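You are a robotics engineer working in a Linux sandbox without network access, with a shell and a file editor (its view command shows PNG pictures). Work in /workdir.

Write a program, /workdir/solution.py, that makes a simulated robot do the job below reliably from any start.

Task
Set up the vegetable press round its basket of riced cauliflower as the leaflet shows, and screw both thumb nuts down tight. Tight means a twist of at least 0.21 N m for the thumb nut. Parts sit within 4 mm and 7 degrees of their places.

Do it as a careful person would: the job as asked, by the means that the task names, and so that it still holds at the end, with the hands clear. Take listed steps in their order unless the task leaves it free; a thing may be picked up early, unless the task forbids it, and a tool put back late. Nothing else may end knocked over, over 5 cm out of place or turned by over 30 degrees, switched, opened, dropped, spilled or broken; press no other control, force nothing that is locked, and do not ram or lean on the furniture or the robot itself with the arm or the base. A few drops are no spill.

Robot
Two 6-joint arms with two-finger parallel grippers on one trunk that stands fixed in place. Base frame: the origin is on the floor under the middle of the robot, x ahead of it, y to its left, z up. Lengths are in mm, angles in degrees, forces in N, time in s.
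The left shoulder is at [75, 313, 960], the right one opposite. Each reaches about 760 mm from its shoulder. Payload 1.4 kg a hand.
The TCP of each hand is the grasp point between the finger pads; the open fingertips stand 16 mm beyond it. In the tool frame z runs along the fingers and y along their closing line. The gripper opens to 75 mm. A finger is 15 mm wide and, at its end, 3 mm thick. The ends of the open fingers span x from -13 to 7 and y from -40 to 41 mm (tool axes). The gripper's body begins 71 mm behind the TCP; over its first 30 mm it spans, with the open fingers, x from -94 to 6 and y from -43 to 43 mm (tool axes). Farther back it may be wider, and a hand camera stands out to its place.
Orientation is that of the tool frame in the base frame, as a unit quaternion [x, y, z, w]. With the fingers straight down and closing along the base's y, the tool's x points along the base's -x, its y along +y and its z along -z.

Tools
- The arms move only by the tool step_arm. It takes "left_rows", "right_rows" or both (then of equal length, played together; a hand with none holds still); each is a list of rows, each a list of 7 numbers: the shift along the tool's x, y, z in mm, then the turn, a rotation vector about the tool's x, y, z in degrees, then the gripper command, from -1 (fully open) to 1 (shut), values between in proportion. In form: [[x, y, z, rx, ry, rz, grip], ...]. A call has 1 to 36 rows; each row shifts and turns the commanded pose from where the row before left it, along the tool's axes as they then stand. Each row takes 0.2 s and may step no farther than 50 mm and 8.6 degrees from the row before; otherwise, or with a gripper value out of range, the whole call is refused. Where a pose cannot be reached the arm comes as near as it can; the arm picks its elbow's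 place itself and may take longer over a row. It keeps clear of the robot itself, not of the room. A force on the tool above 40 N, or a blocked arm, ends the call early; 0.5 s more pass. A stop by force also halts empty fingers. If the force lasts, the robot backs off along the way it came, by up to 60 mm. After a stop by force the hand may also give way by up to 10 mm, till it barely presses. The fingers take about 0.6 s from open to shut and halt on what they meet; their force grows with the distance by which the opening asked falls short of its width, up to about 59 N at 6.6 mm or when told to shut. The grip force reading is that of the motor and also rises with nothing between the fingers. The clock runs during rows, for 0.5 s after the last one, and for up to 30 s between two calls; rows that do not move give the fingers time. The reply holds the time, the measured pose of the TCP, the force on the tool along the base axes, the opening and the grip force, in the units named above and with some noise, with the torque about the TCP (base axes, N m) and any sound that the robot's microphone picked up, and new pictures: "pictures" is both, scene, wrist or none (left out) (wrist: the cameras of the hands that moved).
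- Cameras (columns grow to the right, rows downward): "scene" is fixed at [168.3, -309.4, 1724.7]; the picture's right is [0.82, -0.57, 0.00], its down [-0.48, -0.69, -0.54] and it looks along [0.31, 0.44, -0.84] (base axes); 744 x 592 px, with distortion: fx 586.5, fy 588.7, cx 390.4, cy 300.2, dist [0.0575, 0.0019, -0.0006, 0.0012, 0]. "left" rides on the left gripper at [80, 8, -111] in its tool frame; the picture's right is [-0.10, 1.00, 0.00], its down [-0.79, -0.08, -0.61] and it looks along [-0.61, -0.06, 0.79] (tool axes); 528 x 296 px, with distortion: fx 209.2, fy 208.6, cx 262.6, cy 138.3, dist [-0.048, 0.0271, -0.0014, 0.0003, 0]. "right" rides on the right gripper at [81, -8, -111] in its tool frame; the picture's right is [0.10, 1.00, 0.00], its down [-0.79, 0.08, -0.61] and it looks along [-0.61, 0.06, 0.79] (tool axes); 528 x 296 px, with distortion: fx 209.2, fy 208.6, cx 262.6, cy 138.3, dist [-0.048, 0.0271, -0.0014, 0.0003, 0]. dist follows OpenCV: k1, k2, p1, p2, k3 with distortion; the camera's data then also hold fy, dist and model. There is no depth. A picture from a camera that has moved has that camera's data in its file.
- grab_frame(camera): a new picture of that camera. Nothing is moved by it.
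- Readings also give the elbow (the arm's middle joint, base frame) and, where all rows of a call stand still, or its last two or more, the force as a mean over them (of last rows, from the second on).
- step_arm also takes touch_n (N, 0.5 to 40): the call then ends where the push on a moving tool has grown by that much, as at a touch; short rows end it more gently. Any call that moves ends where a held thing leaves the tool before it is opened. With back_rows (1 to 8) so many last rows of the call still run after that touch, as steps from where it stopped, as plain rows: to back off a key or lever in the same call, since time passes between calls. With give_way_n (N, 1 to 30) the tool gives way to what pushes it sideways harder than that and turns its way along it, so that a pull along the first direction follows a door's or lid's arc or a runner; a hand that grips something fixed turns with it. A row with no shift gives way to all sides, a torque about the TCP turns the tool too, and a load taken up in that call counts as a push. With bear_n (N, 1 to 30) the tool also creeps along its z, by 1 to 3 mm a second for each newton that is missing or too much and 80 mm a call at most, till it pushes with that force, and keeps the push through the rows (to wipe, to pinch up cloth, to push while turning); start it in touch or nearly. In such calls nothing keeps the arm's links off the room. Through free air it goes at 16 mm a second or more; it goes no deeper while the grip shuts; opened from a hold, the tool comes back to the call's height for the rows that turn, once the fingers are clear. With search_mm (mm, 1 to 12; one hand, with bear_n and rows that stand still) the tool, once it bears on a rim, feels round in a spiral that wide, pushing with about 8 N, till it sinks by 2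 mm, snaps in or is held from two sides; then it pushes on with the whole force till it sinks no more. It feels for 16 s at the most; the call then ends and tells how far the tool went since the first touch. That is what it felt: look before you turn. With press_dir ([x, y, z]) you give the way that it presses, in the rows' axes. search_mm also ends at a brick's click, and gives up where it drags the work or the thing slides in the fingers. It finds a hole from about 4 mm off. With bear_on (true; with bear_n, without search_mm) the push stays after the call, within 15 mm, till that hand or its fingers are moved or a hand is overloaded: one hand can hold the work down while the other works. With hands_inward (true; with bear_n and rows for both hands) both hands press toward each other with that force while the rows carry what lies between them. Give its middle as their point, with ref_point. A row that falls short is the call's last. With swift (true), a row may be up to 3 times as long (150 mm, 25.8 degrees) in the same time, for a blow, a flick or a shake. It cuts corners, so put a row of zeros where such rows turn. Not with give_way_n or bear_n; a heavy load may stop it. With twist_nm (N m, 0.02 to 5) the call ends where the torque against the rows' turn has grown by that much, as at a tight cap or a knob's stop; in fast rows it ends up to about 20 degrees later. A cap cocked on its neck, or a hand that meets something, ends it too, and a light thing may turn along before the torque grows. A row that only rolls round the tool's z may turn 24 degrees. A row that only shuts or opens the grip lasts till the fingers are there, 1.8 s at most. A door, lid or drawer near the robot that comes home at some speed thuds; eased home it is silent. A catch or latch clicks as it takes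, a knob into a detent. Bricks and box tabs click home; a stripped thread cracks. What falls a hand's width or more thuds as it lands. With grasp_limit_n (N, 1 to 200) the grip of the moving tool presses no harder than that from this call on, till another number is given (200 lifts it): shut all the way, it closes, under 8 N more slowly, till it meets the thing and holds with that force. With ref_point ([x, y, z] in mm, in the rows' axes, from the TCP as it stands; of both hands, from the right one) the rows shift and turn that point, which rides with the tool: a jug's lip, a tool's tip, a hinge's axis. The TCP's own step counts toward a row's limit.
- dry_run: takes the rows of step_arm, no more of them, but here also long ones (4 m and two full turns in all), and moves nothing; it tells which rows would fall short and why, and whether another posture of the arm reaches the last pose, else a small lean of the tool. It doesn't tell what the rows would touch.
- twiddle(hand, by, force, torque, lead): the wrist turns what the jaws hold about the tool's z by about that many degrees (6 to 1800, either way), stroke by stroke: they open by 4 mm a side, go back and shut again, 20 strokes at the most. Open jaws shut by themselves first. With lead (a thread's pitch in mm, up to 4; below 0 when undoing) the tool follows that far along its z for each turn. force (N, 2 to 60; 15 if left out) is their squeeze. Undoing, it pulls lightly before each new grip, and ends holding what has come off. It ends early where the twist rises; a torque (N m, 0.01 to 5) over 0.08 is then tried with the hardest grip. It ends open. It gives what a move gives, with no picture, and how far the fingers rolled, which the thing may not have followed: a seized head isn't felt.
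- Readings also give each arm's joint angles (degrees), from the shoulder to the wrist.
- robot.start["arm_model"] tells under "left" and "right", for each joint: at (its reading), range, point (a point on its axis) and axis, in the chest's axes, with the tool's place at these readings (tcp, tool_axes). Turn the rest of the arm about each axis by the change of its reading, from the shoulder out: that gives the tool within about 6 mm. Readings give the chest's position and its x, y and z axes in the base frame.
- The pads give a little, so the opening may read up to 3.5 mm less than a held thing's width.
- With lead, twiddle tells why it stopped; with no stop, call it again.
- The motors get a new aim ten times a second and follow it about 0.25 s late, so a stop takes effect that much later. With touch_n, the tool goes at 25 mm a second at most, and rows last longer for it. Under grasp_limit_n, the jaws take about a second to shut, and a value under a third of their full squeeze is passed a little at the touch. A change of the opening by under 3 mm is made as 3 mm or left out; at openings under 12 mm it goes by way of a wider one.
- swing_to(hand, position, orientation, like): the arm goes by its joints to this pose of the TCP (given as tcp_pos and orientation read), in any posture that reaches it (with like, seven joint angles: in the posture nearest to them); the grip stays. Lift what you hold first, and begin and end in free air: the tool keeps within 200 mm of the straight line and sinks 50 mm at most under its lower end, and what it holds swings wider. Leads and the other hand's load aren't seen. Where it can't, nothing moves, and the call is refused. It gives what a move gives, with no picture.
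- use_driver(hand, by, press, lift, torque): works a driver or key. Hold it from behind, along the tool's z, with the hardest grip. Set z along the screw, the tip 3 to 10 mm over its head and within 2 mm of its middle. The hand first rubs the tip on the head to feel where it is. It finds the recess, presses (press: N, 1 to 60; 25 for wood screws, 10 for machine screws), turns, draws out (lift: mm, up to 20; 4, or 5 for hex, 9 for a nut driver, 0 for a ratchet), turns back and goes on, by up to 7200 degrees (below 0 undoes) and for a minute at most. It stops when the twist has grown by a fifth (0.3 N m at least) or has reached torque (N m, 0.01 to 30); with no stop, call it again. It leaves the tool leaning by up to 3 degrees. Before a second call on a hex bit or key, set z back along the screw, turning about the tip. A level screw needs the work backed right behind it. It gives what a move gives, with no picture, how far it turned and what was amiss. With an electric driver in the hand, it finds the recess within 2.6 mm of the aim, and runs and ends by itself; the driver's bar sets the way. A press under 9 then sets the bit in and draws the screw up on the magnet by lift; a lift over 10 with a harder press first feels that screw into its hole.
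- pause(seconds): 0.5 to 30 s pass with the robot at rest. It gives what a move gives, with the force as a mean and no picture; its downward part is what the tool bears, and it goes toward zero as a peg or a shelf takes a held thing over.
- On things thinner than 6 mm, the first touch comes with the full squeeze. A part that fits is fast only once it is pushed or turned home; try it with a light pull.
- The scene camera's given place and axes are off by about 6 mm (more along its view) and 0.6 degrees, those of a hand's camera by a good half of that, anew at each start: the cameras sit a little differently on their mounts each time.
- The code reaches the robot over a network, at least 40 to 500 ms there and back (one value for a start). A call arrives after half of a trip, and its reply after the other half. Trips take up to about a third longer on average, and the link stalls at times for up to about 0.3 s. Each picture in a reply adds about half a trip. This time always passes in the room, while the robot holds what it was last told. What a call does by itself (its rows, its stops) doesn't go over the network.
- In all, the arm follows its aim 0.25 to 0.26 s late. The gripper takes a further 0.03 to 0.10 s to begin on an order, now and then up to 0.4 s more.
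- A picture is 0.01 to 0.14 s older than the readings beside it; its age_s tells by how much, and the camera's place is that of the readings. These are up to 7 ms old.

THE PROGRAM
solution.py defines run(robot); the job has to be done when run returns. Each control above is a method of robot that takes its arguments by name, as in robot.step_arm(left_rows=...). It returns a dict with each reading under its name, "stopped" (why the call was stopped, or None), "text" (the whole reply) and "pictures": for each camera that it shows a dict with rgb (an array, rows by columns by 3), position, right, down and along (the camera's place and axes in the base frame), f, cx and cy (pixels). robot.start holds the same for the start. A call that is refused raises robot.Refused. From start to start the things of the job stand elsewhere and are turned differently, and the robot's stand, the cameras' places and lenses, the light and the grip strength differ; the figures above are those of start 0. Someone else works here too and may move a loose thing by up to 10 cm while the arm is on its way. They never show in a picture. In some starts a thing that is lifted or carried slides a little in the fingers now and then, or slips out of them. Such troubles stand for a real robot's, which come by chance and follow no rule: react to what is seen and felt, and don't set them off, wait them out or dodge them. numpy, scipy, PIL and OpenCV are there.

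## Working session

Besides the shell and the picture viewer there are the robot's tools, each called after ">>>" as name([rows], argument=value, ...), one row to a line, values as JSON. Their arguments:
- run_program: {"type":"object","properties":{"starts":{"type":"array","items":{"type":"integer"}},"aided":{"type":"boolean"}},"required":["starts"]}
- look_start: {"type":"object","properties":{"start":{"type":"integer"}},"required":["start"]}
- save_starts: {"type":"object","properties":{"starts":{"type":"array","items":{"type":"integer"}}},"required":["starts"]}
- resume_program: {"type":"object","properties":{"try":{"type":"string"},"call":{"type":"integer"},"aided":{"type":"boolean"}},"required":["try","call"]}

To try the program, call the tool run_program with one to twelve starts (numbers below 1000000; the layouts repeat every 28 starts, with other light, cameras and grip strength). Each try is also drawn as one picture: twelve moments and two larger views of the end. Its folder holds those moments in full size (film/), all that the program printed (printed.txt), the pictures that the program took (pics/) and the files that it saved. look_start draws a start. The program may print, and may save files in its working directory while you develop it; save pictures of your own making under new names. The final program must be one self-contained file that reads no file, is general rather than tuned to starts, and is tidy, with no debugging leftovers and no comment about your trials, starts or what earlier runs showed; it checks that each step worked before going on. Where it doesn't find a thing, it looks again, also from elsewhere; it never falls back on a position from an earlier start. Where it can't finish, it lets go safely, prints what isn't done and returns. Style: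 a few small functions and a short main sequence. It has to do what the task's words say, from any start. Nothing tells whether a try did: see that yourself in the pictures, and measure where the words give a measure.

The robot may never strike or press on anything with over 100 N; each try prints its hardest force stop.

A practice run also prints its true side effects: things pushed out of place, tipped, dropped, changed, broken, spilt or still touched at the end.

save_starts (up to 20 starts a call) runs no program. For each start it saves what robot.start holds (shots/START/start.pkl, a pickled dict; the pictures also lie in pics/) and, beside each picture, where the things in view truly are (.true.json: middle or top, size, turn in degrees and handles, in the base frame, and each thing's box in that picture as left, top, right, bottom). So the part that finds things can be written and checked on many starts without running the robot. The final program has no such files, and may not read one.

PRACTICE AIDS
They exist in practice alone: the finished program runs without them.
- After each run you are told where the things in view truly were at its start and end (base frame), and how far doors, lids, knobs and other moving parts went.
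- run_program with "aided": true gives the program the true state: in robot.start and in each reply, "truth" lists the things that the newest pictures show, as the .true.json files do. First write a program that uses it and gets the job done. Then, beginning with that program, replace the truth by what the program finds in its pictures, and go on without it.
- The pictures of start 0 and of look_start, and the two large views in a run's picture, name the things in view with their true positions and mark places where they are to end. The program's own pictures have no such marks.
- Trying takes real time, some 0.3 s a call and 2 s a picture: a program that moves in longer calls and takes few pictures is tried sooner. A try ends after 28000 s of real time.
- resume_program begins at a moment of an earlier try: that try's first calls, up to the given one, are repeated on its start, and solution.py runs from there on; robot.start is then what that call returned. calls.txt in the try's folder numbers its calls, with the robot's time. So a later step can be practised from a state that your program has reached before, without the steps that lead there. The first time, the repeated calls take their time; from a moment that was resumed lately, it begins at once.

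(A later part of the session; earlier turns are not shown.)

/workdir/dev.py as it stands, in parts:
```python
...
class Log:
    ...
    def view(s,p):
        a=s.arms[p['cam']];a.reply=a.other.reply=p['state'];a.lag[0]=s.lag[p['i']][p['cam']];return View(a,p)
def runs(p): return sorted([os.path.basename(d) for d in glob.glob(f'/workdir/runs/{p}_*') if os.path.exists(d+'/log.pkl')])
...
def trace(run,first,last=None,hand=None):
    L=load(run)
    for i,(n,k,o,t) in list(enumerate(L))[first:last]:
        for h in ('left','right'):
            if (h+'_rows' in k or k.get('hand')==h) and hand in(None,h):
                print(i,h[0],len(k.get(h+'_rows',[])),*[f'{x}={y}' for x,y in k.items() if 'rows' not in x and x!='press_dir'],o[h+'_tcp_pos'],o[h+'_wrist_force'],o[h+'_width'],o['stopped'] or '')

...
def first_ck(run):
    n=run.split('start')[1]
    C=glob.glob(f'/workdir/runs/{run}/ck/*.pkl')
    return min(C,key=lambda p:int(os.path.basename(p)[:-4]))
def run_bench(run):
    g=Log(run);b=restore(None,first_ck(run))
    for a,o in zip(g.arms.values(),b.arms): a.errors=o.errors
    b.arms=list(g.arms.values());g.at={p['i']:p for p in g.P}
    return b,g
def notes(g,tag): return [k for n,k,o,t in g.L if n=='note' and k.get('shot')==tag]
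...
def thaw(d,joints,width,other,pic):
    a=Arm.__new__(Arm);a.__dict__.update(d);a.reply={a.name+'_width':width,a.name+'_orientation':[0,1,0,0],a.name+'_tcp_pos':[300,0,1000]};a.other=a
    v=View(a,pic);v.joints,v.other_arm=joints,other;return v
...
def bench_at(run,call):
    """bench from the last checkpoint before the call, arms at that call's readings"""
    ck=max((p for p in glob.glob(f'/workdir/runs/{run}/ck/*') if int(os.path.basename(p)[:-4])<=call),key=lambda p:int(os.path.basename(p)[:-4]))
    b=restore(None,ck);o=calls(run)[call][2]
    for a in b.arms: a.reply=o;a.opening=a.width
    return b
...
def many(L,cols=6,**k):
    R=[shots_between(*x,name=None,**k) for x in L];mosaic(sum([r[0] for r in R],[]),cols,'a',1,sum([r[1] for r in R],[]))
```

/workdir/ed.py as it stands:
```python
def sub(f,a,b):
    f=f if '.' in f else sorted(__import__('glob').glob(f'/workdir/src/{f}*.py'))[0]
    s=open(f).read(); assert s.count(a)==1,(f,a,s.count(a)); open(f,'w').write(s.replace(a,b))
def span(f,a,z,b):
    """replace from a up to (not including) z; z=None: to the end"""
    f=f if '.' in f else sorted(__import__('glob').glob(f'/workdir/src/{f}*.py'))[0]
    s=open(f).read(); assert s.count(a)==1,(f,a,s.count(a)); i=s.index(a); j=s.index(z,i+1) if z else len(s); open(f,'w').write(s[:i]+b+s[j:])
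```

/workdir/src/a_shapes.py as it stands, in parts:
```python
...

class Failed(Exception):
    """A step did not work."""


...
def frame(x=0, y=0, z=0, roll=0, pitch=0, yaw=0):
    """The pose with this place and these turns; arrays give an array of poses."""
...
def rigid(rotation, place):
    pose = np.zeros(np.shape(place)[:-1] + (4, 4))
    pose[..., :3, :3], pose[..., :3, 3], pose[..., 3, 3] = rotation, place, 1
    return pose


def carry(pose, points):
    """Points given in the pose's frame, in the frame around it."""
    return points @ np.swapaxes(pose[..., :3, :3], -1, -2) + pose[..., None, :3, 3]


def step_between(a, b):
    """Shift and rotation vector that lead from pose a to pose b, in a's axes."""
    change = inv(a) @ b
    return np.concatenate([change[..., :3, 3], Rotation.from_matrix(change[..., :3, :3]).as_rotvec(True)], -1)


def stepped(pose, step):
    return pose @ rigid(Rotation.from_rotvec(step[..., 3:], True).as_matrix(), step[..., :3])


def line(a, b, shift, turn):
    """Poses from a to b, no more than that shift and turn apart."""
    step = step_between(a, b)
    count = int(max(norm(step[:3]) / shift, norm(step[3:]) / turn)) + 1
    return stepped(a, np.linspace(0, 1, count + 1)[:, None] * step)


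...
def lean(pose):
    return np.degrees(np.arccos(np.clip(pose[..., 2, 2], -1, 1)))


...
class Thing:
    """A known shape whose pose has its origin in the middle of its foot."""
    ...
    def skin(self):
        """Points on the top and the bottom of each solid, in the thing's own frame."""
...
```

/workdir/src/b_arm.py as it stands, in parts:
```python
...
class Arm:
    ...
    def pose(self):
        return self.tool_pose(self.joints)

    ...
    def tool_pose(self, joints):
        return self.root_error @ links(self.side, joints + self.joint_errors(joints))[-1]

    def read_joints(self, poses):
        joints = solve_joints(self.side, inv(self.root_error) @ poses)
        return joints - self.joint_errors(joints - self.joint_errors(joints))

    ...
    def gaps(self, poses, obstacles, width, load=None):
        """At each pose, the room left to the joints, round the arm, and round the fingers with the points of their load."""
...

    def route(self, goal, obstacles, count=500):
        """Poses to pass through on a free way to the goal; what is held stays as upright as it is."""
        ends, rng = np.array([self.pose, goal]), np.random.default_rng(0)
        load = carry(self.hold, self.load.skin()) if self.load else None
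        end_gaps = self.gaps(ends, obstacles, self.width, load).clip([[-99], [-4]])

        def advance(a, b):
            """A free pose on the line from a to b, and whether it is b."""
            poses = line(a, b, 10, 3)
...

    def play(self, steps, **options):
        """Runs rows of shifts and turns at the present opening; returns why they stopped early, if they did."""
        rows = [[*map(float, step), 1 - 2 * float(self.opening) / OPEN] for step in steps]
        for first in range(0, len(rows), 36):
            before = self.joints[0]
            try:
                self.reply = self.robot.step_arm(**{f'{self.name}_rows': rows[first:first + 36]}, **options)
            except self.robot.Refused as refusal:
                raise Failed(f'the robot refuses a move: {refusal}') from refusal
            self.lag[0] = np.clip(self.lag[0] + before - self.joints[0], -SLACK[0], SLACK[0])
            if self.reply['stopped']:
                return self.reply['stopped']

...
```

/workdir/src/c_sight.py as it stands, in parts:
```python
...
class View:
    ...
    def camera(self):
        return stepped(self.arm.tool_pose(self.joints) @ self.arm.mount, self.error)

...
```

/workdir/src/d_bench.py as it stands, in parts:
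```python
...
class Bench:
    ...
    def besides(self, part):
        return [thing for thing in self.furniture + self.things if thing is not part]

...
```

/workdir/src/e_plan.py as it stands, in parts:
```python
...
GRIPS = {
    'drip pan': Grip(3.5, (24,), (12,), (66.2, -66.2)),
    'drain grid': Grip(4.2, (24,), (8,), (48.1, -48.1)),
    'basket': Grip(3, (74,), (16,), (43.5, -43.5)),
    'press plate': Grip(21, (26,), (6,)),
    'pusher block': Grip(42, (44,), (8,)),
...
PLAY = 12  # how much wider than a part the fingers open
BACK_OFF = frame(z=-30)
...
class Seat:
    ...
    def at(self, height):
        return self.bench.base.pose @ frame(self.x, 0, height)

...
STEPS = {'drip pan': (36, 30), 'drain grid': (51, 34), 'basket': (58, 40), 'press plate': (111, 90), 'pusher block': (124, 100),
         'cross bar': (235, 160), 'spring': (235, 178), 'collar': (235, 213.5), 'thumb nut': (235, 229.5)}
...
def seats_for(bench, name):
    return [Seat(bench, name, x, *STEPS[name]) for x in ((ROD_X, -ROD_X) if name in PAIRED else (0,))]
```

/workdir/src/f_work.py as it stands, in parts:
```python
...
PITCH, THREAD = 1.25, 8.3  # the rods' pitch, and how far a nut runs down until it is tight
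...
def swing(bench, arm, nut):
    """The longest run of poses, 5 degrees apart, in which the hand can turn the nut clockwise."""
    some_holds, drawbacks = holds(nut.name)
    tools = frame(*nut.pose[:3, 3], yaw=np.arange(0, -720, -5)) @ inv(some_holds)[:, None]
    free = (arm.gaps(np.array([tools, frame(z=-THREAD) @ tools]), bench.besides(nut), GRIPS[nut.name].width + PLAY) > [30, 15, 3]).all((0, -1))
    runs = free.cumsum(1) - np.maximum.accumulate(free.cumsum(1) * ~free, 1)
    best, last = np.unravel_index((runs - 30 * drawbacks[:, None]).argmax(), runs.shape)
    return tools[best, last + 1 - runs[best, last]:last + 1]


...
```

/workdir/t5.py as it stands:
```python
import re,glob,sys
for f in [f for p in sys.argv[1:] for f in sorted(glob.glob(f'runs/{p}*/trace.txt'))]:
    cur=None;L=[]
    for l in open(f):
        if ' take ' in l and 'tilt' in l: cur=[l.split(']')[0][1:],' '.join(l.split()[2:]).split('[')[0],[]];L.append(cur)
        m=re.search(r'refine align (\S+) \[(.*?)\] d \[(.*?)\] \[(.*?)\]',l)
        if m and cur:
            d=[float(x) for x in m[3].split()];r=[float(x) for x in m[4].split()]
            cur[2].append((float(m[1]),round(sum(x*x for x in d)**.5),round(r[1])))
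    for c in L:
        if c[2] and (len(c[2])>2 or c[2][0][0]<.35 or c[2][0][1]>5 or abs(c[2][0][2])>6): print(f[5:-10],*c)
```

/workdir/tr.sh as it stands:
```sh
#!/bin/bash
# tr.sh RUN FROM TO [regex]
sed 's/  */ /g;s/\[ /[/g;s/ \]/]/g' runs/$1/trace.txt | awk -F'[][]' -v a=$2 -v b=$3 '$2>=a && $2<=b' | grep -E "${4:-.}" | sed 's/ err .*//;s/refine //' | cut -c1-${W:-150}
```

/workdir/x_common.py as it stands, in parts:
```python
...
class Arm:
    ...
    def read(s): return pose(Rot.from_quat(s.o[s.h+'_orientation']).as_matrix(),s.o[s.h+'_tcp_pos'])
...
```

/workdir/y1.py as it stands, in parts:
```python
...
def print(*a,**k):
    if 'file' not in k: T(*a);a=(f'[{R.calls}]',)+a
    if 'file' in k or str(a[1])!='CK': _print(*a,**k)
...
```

```bash
cd /workdir && cat > /tmp/e.py <<'E'
from ed import *
span('b','    def route(self','    def play(', '''    def route(self, goal, obstacles, count=3000):
        """Poses to pass through on a free way to the goal; what is held stays about as upright as it is."""
        ends, load = np.array([self.pose, goal]), carry(self.hold, self.load.skin()) if self.load else None
        end_gaps = self.gaps(ends, obstacles, self.width, load).clip([[-99], [-4]])

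        def advance(a, b):
            """A free pose on the line from a to b, and whether it is b."""
            poses = line(a, b, 10, 3)
            wanted = np.minimum(end_gaps - 2 + cdist(poses[:, :3, 3], ends[:, :3, 3])[..., None] * room / 100, room).min(1)
            free = (self.gaps(poses, obstacles, self.width, load) >= wanted).all(1)
            return poses[-1 if free.all() else int(.7 * free.argmin())], free.all()

        def grow(tree, target):
            way = tree[norm(step_between(np.array([way[-1] for way in tree]), target) * [1, 1, 1, 3, 3, 3], axis=1).argmin()]
            stop, arrived = advance(way[-1], target)
            if arrived or not np.allclose(stop, way[-1]):
                tree.append(way + [stop])
            return stop, arrived

        # Two trees of ways grow from both ends, towards ever wider detours and with ever less room, until they meet.
        trees, tilt = [[[end]] for end in ends], 4 if self.load and self.load.size > 40 else 25
        for attempt in range(count):
            scale, room, side = min(attempt / 500, 1) ** .3, 16 - 8 * attempt / count, attempt % 2
            detour = stepped(ends[0], RNG.random() * step_between(*ends)) if attempt % 3 == 0 else trees[side][RNG.integers(len(trees[side]))][-1]
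            nudge = frame(*scale * RNG.normal([-30, 0, 100, 0, 0, 0], [110, 110, 110, tilt, tilt, 35]) * RNG.choice([1, 1, .3]))
            stop, _ = grow(trees[side], rigid((nudge @ detour)[:3, :3], (nudge + detour)[:3, 3]))
            if stop is trees[side][-1][-1] and grow(trees[1 - side], stop)[1]:
                way, stops = trees[0][-1] + trees[1][-1][-2::-1], []
                while len(way) > 1:
                    way = way[next((k for k in range(len(way) - 1, 1, -1) if advance(way[0], way[k])[1]), 1):]
                    stops.append(way[0])
                return stops
        raise Failed(f'no free way for the {self.name} arm')

''')
sub('a','''

class Failed''','''
RNG = np.random.default_rng(0)


class Failed''')
E
PYTHONPATH=. python3 /tmp/e.py; (python3 r1.py 0 & python3 r1.py 1; wait); grep -n "rng" src/*.py | cut -c1-170
```

```text
86 [[ 0.01  1.    1.    3.56]
 [ 0.02  1.   10.   27.79]
 [ 0.1   2.   18.5  51.99]
 [ 1.17  4.   32.   65.09]] [ 0.07  1.41 11.1  30.29]
87 [[ 0.01  1.    3.    1.51]
 [ 0.02  1.   11.   25.72]
 [ 0.18  2.4  17.   51.5 ]
 [ 0.73  4.   26.   67.  ]] [ 0.07  1.49 11.14 29.05]
src/a_shapes.py:16:RNG = np.random.default_rng(0)
src/c_sight.py:222:    rng, scatter = np.random.default_rng(0), np.diag(np.square(spread))
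src/c_sight.py:224:        trials = rng.multivariate_normal(middle, scatter, count)
src/c_spot.py:84:    rng, part = np.random.default_rng(0), Thing(name, frame())
src/c_spot.py:88:        pitch = rng.choice(LEANS[name], len(somewhere)) + rng.normal(0, 200 / part.size, len(somewhere))
src/c_spot.py:89:        return frame(*somewhere[:, :2].T, pitch=pitch, yaw=rng.uniform(0, 360, len(somewhere)))
src/c_spot.py:92:        holes = np.repeat(places * [1, 1, 0], 8, 0) + rng.uniform([-4, -4, TABLE + 16], [4, 4, TABLE + 30], (8 * len(places), 3))
src/c_spot.py:111:        nudges = frame(*rng.normal(0, blur * np.r_[1.2, 1.2, .5, np.array([35, 35, 70]) / part.size], (len(parents), 6)).T)
src/d_bench.py:23:        self.rng = np.random.default_rng(0)
src/d_bench.py:57:        draw, obstacles = self.rng.uniform, self.obstacles(arm)
src/d_bench.py:174:                       spot(views, part.name, part.middle + self.rng.normal(0, 20 + part.radius / 1.5, (2500, 3)), self.slabs, others)]
src/e_plan.py:56:    draw, (left, right) = bench.rng.uniform, (board.pose for board in bench.boards)
src/e_plan.py:57:    pitch = bench.rng.choice((0, 0, min(LEANS[part.name], key=lambda angle: abs(angle - lean(part.pose)))), 1000)
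```

```bash
cd /workdir && cat > /tmp/e.py <<'E'
from ed import *
import re
sub('c_si',"    rng, scatter = np.random.default_rng(0), np.diag(np.square(spread))","    scatter = np.diag(np.square(spread))")
sub('c_sp',"    rng, part = np.random.default_rng(0), Thing(name, frame())","    part = Thing(name, frame())")
sub('d',"        self.rng = np.random.default_rng(0)\n","")
import glob
for f in glob.glob('src/*.py'):
    s=open(f).read();s=re.sub(r'(self\.|bench\.|\b)rng\.','RNG.',s);open(f,'w').write(s)
E
PYTHONPATH=. python3 /tmp/e.py; grep -n "RNG\|rng" src/*.py | cut -c1-120; ./tr.sh 033_start249 690 800 | head -30; cat > /tmp/t.py <<'E'
from dev import *
b=bench_at('033_start249',732)
print(b.base.pose[:3,3],[ (t.name,t.pose[:3,3]) for t in b.fitted[-2:]])
for nut in b.fitted[-2:]:
  for a in b.arms:
    w=swing(b,a,nut)
    if len(w): print(a.name,len(w),180-lean(w[0]),a.read_joints(w[[0,len(w)//2,-1]]),a.gaps(w@BACK_OFF,b.besides(nut),44).min(1).round(),a.gaps(frame(z=30)@w,b.besides(nut),44).min(1).round())
E
PYTHONPATH=. python3 /tmp/t.py
```

```text
src/a_shapes.py:16:RNG = np.random.default_rng(0)
src/b_arm.py:192:            detour = stepped(ends[0], RNG.random() * step_between(*ends)) if attempt % 3 == 0 else tree
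src/b_arm.py:193:            nudge = frame(*scale * RNG.normal([-30, 0, 100, 0, 0, 0], [110, 110, 110, tilt, tilt, 35]) 
src/c_sight.py:224:        trials = RNG.multivariate_normal(middle, scatter, count)
src/c_spot.py:88:        pitch = RNG.choice(LEANS[name], len(somewhere)) + RNG.normal(0, 200 / part.size, len(somewhere)
src/c_spot.py:89:        return frame(*somewhere[:, :2].T, pitch=pitch, yaw=RNG.uniform(0, 360, len(somewhere)))
src/c_spot.py:92:        holes = np.repeat(places * [1, 1, 0], 8, 0) + RNG.uniform([-4, -4, TABLE + 16], [4, 4, TABLE + 
src/c_spot.py:111:        nudges = frame(*RNG.normal(0, blur * np.r_[1.2, 1.2, .5, np.array([35, 35, 70]) / part.size], 
src/d_bench.py:56:        draw, obstacles = RNG.uniform, self.obstacles(arm)
src/d_bench.py:173:                       spot(views, part.name, part.middle + RNG.normal(0, 20 + part.radius / 1.5, (25
src/e_plan.py:56:    draw, (left, right) = RNG.uniform, (board.pose for board in bench.boards)
src/e_plan.py:57:    pitch = RNG.choice((0, 0, min(LEANS[part.name], key=lambda angle: abs(angle - lean(part.pose)))), 1
[693] stroke right 35 150 False 0.04 0.04
[697] stroke right 35 150 False 0.01 0.00
[701] stroke right 35 150 False -0.02 0.04
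[705] stroke right 35 150 False 0.00 0.01
[717] stroke right 35 150 False 0.00 0.04
[724] stroke right 35 70 False 0.06 0.08
[730] sits_at 0.43 [0.39 0.42] d [-0.1 -1.3 -0.7] [-1. -2.7 0.] lean 2.9
[732] Trying again: no free way for the left arm.
[732] Trying again: no free way for the left arm.
[732] Trying again: no free way for the left arm.
[732] Trying again: no free way for the left arm.
[732] Not done: the thumb nut does not get into its place.Traceback (most recent call last):
  File "/tmp/t.py", line 1, in <module>
    from dev import *
  File "/workdir/dev.py", line 3, in <module>
    for _f in sorted(glob.glob('/workdir/src/*.py')): exec(compile(open(_f).read(),_f,'exec'))
                                                      ~~~~^^^^^^^^^^^^^^^^^^^^^^^^^^^^^^^^^^^^
  File "/workdir/src/a_shapes.py", line 9, in <module>
    import cv2
ModuleNotFoundError: No module named 'cv2'
```

```bash
cd /workdir && echo $PYTHONPATH; cp /tmp/t.py t0.py; python3 t0.py
```

```text
[419.97  55.57 740.  ] [('thumb nut', array([413.81, -39.24, 969.5 ])), ('thumb nut', array([426.13, 150.37, 969.5 ]))]
left 26 35.0 [[ 51.5   47.    37.45  79.08 122.11  65.47]
 [ 44.15  25.43  75.1   40.69  88.73  -2.74]
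 [ 37.25  44.1   43.03  74.38  57.23 -65.78]] [-80.  24.  38.  38.  38.  38.  38.  38.  38.  38.  38.  38.  38.  38.  38.  38.  38.  38.  38.  38.  38.  38.  38.  38.  38.  -2.] [-112.  -39.   28.   39.   39.   39.   39.   39.   39.   39.   39.   39.   39.   39.   39.   39.   39.   39.   39.   39.   39.   39.   39.   39.   10.  -94.]
right 30 35.0 [[ 27.71  37.96  53.26  82.9   55.73 -82.56]
 [ 36.15  15.17  89.27  40.    90.99  -0.8 ]
 [ 44.18  35.97  56.38  79.56 124.49  74.96]] [-26.  14.  38.  38.  38.  38.  38.  38.  38.  38.  38.  38.  38.  38.  38.  38.  38.  38.  38.  38.  38.  38.  38.  38.  38.  38.  38.  38.  35.  -2.] [-29.  11.  39.  39.  39.  39.  39.  39.  39.  39.  39.  39.  39.  39.  39.  39.  39.  39.  39.  39.  39.  39.  39.  39.  39.  39.  39.  39.  32.  -5.]
left 42 5.0 [[  18.64   28.13   66.19   82.83   94.52   96.23]
 [  22.89   35.67   54.49   81.17   89.31   -4.51]
 [  26.8    28.12   66.12   82.87   84.52 -100.68]] [-18. -17. -17. -16. -15. -14. -14. -13. -13. -13. -12. -12. -12. -12. -12. -12. -12. -12. -12. -13. -13. -13. -13. -13. -12. -12. -12. -12. -12. -12. -12. -13. -13. -13. -13. -14. -15. -15. -16.
 -17. -18. -19.] [-18. -17. -17. -16. -15. -15. -15. -15. -15. -15. -15. -15. -15. -16. -16. -16. -17. -17. -17. -17. -17. -17. -17. -17. -17. -17. -16. -16. -16. -15. -15. -15. -15. -15. -15. -15. -15. -16. -16.
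 -17. -17. -18.]
right 11 45.0 [[ 46.87  43.57  51.23  41.85  74.16 -18.42]
 [ 51.47  40.86  56.19  37.47  94.84   3.01]
 [ 55.78  48.78  41.15  50.43 114.63  25.43]] [34. 37. 37. 37. 37. 37. 37. 37. 37. 37. 37.] [  38.   38.   38.   38.   38.   38.   38.   38.   31.   -7. -109.]
```

```bash
cd /workdir && cat > /tmp/e.py <<'E'
from ed import *
sub('f',"""    free = (arm.gaps(np.array([tools, frame(z=-THREAD) @ tools]), bench.besides(nut), GRIPS[nut.name].width + PLAY) > [30, 15, 3]).all((0, -1))
""","""    gaps = arm.gaps(np.array([tools, frame(z=-THREAD) @ tools, tools @ BACK_OFF]), bench.besides(nut), GRIPS[nut.name].width + PLAY)
    free = (gaps[:2] > [30, 15, 3]).all((0, -1)) & (gaps[2] > 3).all(-1)
""")
E
python3 /tmp/e.py; python3 t0.py | grep -E "^(left|right)" | cut -c1-60; ./tr.sh 033_start241 440 560 | head -70
```

```text
left 24 35.0 [[ 51.24  42.77  45.14  72.41 120.82  59.49]
right 29 39.99999999999997 [[ 25.95  33.45  62.12  74.86  51
left 32 19.99999999999997 [[ 25.42  27.1   67.38  78.34 109.
right 11 45.0 [[ 46.87  43.57  51.23  41.85  74.16 -18.42]
[440] take 0.4 [0.49 0.32 0.32] d [-0.6 0.6 -0.6] [-0.3 0.1 0.] lean 0.7
[448] width 17.1 [0.9 0. 0.1]
[452] align 0.47 [0.35 0.5] d [1.3 -0. -2.3] [-1. 0.3 0.] lean 1.1
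[455] align 0.44 [0.34 0.45] d [-0.9 0.9 0.1] [-0.5 0.8 -0.] lean 1.3
[459] lower feel_in 12.0 left 0.1 2 calls [0.5 -0.3 0.1] [594.5 80.3 966.2]
[470] lower set_in 48.1 left -2.0 11 calls [2.7 -0.4 -2.] [597.3 79.9 916.1]
[477] sits_at 0.4 [0.42 0.34] d [-0.3 1.2 -3.1] [0.3 1. 0.] lean 1.0
[481] inspect 0.44 [0.41 0.43] d [1.5 0.8 -0.4] [0.3 1.1 0.] lean 0.9
[481] spot spring 2 2500 0.63 [674. 302. 765.] 3
[481] inspect 0.43 [0.4 0.43] d [-0.4 -0.1 0.2] [1.1 -1. 0.] lean 2.3
[481] take spring left tilt 40 [674. 302. 766.] 2
[484] take 0.36 [0.32 0.36 0.34] d [-0.1 -1.3 -0.7] [0.1 -1.2 0.] lean 1.2
[500] width 17.1 [4.5 0. 0.9]
[504] align 0.38 [0.27 0.4] d [-3.9 2.2 2.7] [0.9 4.2 -0.] lean 4.3
[508] align 0.43 [0.38 0.41] d [-1. 0.6 1.1] [-0.4 2.9 0.] lean 2.7
[513] align 0.43 [0.36 0.42] d [-0.1 0.8 -0.8] [-0.2 2.9 0.] lean 3.0
[519] align 0.41 [0.32 0.41] d [0.6 0.5 -0.7] [-0.3 -2.7 0.] lean 2.5
[522] align 0.41 [0.34 0.39] d [0. -0.2 0.] [-0.1 -1.1 0.] lean 1.0
[530] lower feel_in 12.7 left -0.3 6 calls [0.3 0.1 -0.3] [417.1 150.3 965.7]
[542] lower set_in 47.7 left 1.0 12 calls [1. -0.6 1.] [418.3 149.6 919.]
[549] sits_at 0.49 [0.52 0.41] d [0.8 -0.3 -1.] [0.3 0.8 0.] lean 0.9
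[549] CK 549 spring
[549] == collar
[554] inspect 0.66 [0.71 0.54] d [-0.2 0.5 -0.4] [0.2 2.1 -0.] lean 2.1
[554] spot collar 2 2500 1.04 [427. -86. 752.] 2
[554] inspect 0.67 [0.72 0.53] d [-0.2 0.2 0.2] [-1. 0.3 -0.] lean 2.3
[554] take collar left tilt 45 [427. -86. 752.] 2
[558] take 0.53 [0.54 0.48 0.44] d [-0.9 -0.3 -0.7] [-0.7 -0.2 -0.] lean 2.2
```

```bash
cd /workdir && ./tr.sh 033_start241 560 680 | head -50; python3 t5.py 032 033 | cut -c1-170
```

```text
[565] width 21.1 [-0.2 0. -0.5]
[569] align 0.34 [0.15 0.43] d [7. -4.7 -2.4] [0.8 11.1 -0.] lean 11.3
[573] align 0.26 [0. 0.45] d [0.8 -1.1 0.4] [0.1 0.8 -0.] lean 1.0
[587] lower feel_in 10.7 left 2.6 5 calls [0.8 -0.3 2.8] [594.6 80.1 969.]
[592] lower set_in 18.6 left 14.9 4 calls [0.2 -0.4 15.4] [594.9 79.7 969.1]
[599] sits_at 0.19 [0.15 0.19] d [1.9 -0.8 -12.8] [-0.6 -0.3 -0.] lean 0.7
[603] sits_at 0.13 [0.11 0.14] d [0. 2.6 -8.7] [0.8 0.3 0.] lean 0.9
[607] inspect 0.17 [0.14 0.17] d [1. -1. -8.9] [1.1 -0.2 -0.] lean 1.9
[607] spot collar 2 2500 -0.08 [598. 171. 775.] 71
[613] spot collar 3 13952 0.15 [414. 258. 749.] 32
[617] inspect 0.08 [0.03 0.13] d [0.2 -0.6 -1.7] [-0.2 0. -0.] lean 31.7
[617] spot collar 2 2500 0.1 [486. 257. 757.] 105
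[617] spot collar 3 13890 0.11 [610. -116. 758.] 88
[622] inspect 0.12 [0.07 0.15] d [4.1 -2.6 1.5] [1.3 -0.4 0.] lean 87.7
[622] spot collar 2 2500 0.11 [608. -124. 758.] 87
[664] spot collar 20 13952 0.29 [571. 251. 760.] 115
[669] inspect 0.07 [-0.05 0.18] d [2.7 2.6 5.3] [-0.2 1. 0.] lean 115.6
[669] spot collar 2 2500 0.16 [638. 279. 760.] 91
[669] spot collar 20 13897 0.15 [639. 281. 759.] 89
[673] inspect 0.1 [0.11 0.08] d [-5.5 -7.5 2.1] [-0.7 1.3 -0.] lean 90.8
[673] spot collar 2 2500 0.1 [635. 280. 757.] 91
[673] spot collar 20 13843 0.14 [611. -122. 758.] 92
[678] inspect 0.12 [0.11 0.12] d [-2.8 0.2 0.4] [0.7 0.6 0.] lean 93.1
[678] spot collar 2 2500 0.14 [607. -123. 759.] 92
[678] spot collar 20 13790 0.14 [314. -199. 755.] 60
032_start231 78 drip pan left tilt 20  [(0.52, 7, 1), (0.52, 1, 0)]
032_start243 363 spring left tilt 65  [(0.33, 2, -3), (0.29, 2, 0)]
032_start243 515 collar left tilt 40  [(0.34, 5, 13), (0.36, 2, 3), (0.35, 1, -1)]
032_start243 651 collar right tilt 85  [(0.35, 5, -21), (0.45, 2, -1)]
032_start243 746 thumb nut right tilt 60  [(-0.02, 7, 0), (0.25, 9, 4), (0.18, 3, 0), (0.31, 19, -1), (0.17, 4, -1)]
032_start246 355 spring left tilt 35  [(0.33, 2, 4), (0.38, 3, 6), (0.33, 3, 4), (0.35, 1, -3), (0.33, 1, -2)]
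032_start246 478 spring left tilt 55  [(0.27, 3, 1), (0.29, 2, 6), (0.22, 2, 11), (0.21, 2, 1)]
032_start246 538 collar left tilt 35  [(0.47, 3, -2), (0.47, 4, -1), (0.53, 1, 0)]
033_start224 410 spring left tilt 40  [(0.47, 4, 7), (0.4, 1, 0)]
033_start224 593 thumb nut left tilt 35  [(0.34, 3, 3), (0.34, 1, 0)]
033_start236 472 collar right tilt 45  [(0.32, 3, 8), (0.34, 2, 4), (0.38, 0, 1)]
033_start236 523 thumb nut left tilt 25  [(0.32, 1, 6), (0.32, 1, 0)]
033_start241 391 spring left tilt 50  [(0.34, 3, 4), (0.3, 3, 6), (0.3, 4, 9)]
033_start241 481 spring left tilt 40  [(0.38, 5, 4), (0.43, 2, 3), (0.43, 1, 3), (0.41, 1, -3), (0.41, 0, -1)]
033_start241 554 collar left tilt 45  [(0.34, 9, 11), (0.26, 1, 1)]
033_start241 1093 collar left tilt -55  [(0.15, 4, 5), (0.19, 4, 15), (0.25, 2, 0)]
033_start244 453 collar left tilt 20  [(0.4, 3, 3), (0.29, 3, 1), (0.32, 3, 0)]
033_start244 546 thumb nut right tilt 45  [(0.32, 4, 10), (0.27, 1, 1)]
033_start247 373 spring left tilt 35  [(0.42, 4, 7), (0.37, 4, 2), (0.41, 1, 0)]
033_start247 595 thumb nut right tilt 100  [(0.29, 2, -4), (0.33, 1, 1)]
033_start249 349 spring right tilt 30  [(0.43, 2, -8), (0.51, 2, 3), (0.49, 1, 1)]
033_start249 570 thumb nut left tilt 85  [(0.21, 1, 3), (0.22, 1, 8), (0.22, 1, 2)]
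033_start249 607 thumb nut left tilt 90  [(0.32, 1, -5), (0.32, 1, 0)]
033_start274 159 basket right tilt 35  [(0.54, 7, -4), (0.53, 1, 0)]
033_start274 445 spring left tilt 65  [(0.29, 2, -3), (0.3, 2, -2), (0.24, 3, -3)]
033_start274 482 spring left tilt 60  [(0.31, 8, 6), (0.32, 2, -1)]
```

```bash
cd /workdir && cat > t0.py <<'E'
from dev import *
many([('033_start241',566,574),('032_start243',525,545),('032_start243',660,680),('032_start243',760,790),('033_start244',460,480)],cols=6,size=230,tags=('align',))
E
python3 t0.py
```

```text
(no output)
```

View /workdir/v/a.png

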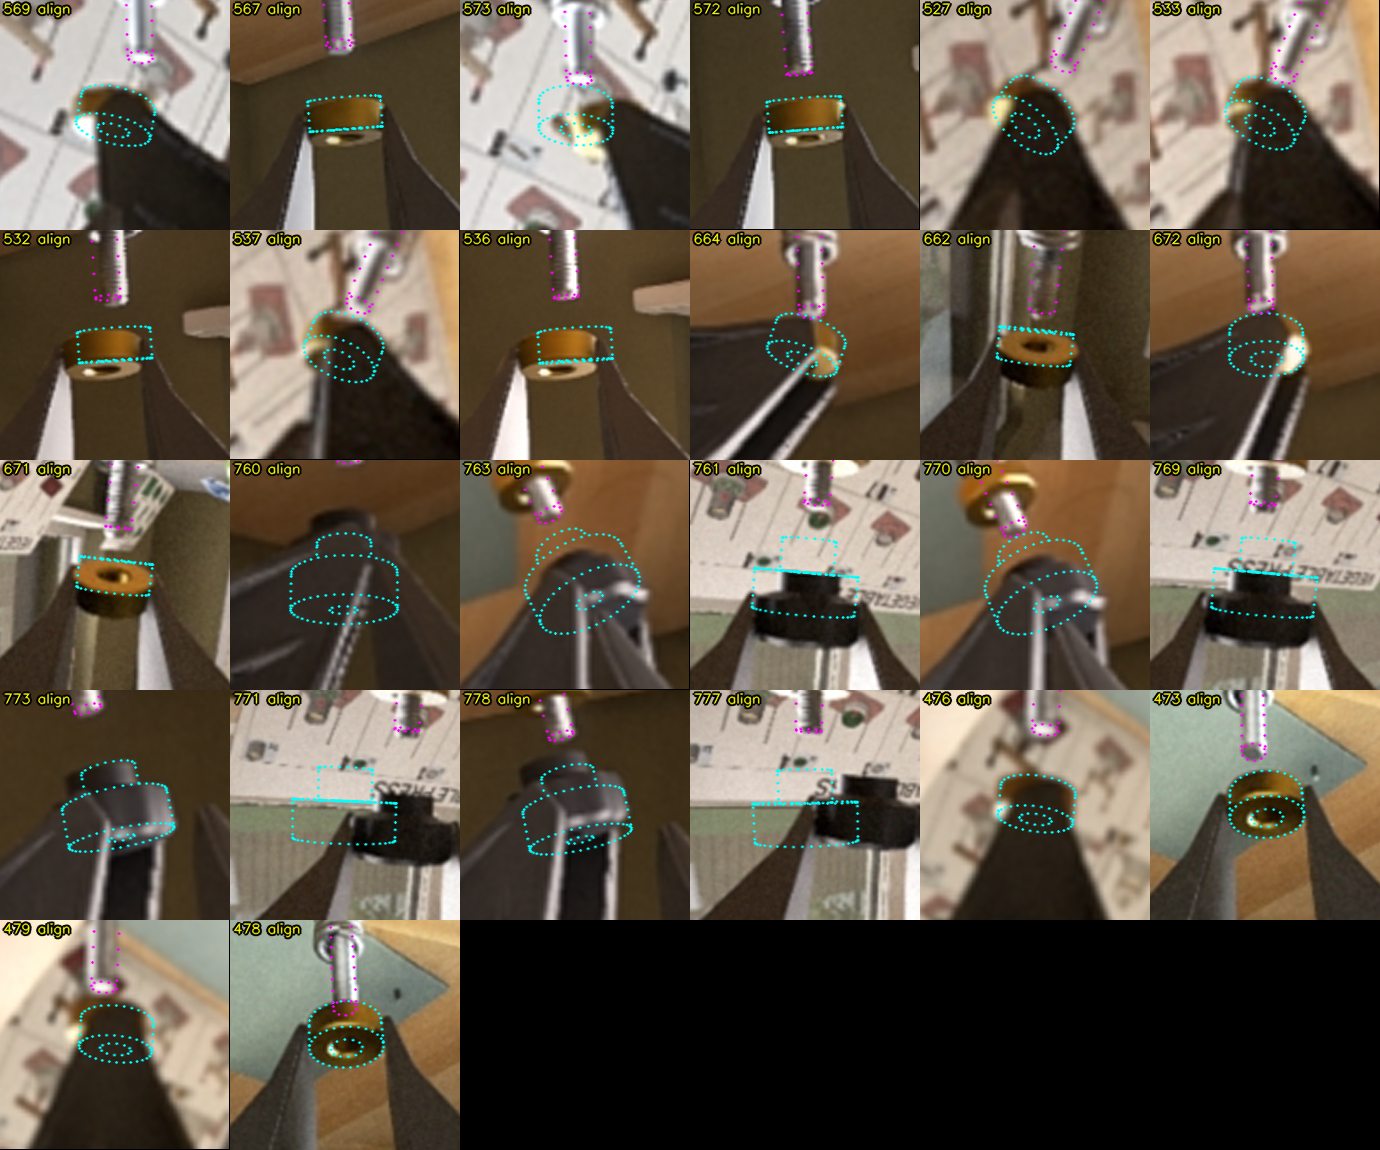

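```bash
cd /workdir && cat > h0.py <<'E'
"""cache of in-hand episodes: prior hold, and each pair of views with the old fit"""
from dev import *
import re
def freeze(v): return ({k:x for k,x in v.arm.__dict__.items() if k not in('robot','other','reply')},v.joints,v.width,v.other_arm,{k:(cv2.imencode('.png',x)[1] if k=='rgb' else x) for k,x in v.picture.items() if k!='state'})
os.makedirs('lab/hold',exist_ok=True)
for run in sum([runs(p) for p in sys.argv[1:]],[]):
    if not glob.glob(f'runs/{run}/ck') or not os.path.exists(f'runs/{run}/trace.txt'): continue
    b,g=run_bench(run);N=notes(g,'align');lines=[];new=True
    for l in open(f'runs/{run}/trace.txt'):
        if ' take ' in l and 'tilt' in l: new=True
        m=re.search(r'refine align (\S+) \[(.*?)\] d \[(.*?)\] \[(.*?)\]',l)
        if m: lines.append((new,np.array(m[3].split(),float),np.array(m[4].split(),float),int(l[1:l.index(']')])));new=False
    if 2*len(lines)!=len(N): print(run,'mismatch');continue
    S=[]
    for (new,d,r,call),K in zip(lines,zip(N[::2],N[1::2])):
        n=K[0]['items'][0][0]
        V=[g.view(g.at[k['call']]) for k in K];F=[Thing(m,s.at(s.bottom)) for m in list(STEPS)[:list(STEPS).index(n)] for s in seats_for(b,m)]
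        for v,k in zip(V,K):
            if len(k['items'])>1: v.error=step_between(v.camera,b.base.pose@inv(k['items'][1][1]))
        P=V[-1].camera@K[-1]['items'][0][1];tool=V[-1].arm.tool_pose(V[-1].joints)
        if new:
            prior=frame(*-d)@stepped(P,np.r_[0,0,0,-r]);S.append((run,call,n,inv(tool)@prior,[(x.name,x.pose) for x in b.slabs+F],[]))
        S[-1][-1].append((P,[v.error for v in V],[freeze(v) for v in V]))
    pickle.dump(S,open(f'lab/hold/{run}.pkl','wb'));print(run,len(S))
E
cat >> dev.py <<'E'
def episodes(only=None,part=0,of=1,pat='*'):
    for f in sorted(glob.glob(f'/workdir/lab/hold/{pat}.pkl'))[part::of]:
        for run,call,n,hold,T,pairs in pickle.load(open(f,'rb')):
            if only and n not in only: continue
            out=[]
            for P,E,W in pairs:
                V=[thaw(*w[:4],dict(w[4],rgb=cv2.imdecode(w[4]['rgb'],1))) for w in W]
                for v,e in zip(V,E): v.error=e
                out.append((P,V))
            yield run,call,n,hold,[Thing(*x) for x in T],out
E
python3 h0.py 027 028 029 030 & python3 h0.py 032 033; wait
```

```text
027_start1 6
027_start2 12
027_start4 12
027_start6 5
028_start15 12
028_start18 5
028_start24 12
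028_start25 7
029_start16 0
029_start18 0
029_start5 0
029_start7 0
030_start16 12
030_start18 12
030_start5 13
030_start7 10
032_start231 12
032_start237 12
032_start243 14
032_start246 11
033_start224 12
033_start236 12
033_start241 12
033_start244 12
033_start247 12
033_start249 13
033_start251 0
033_start274 13
```

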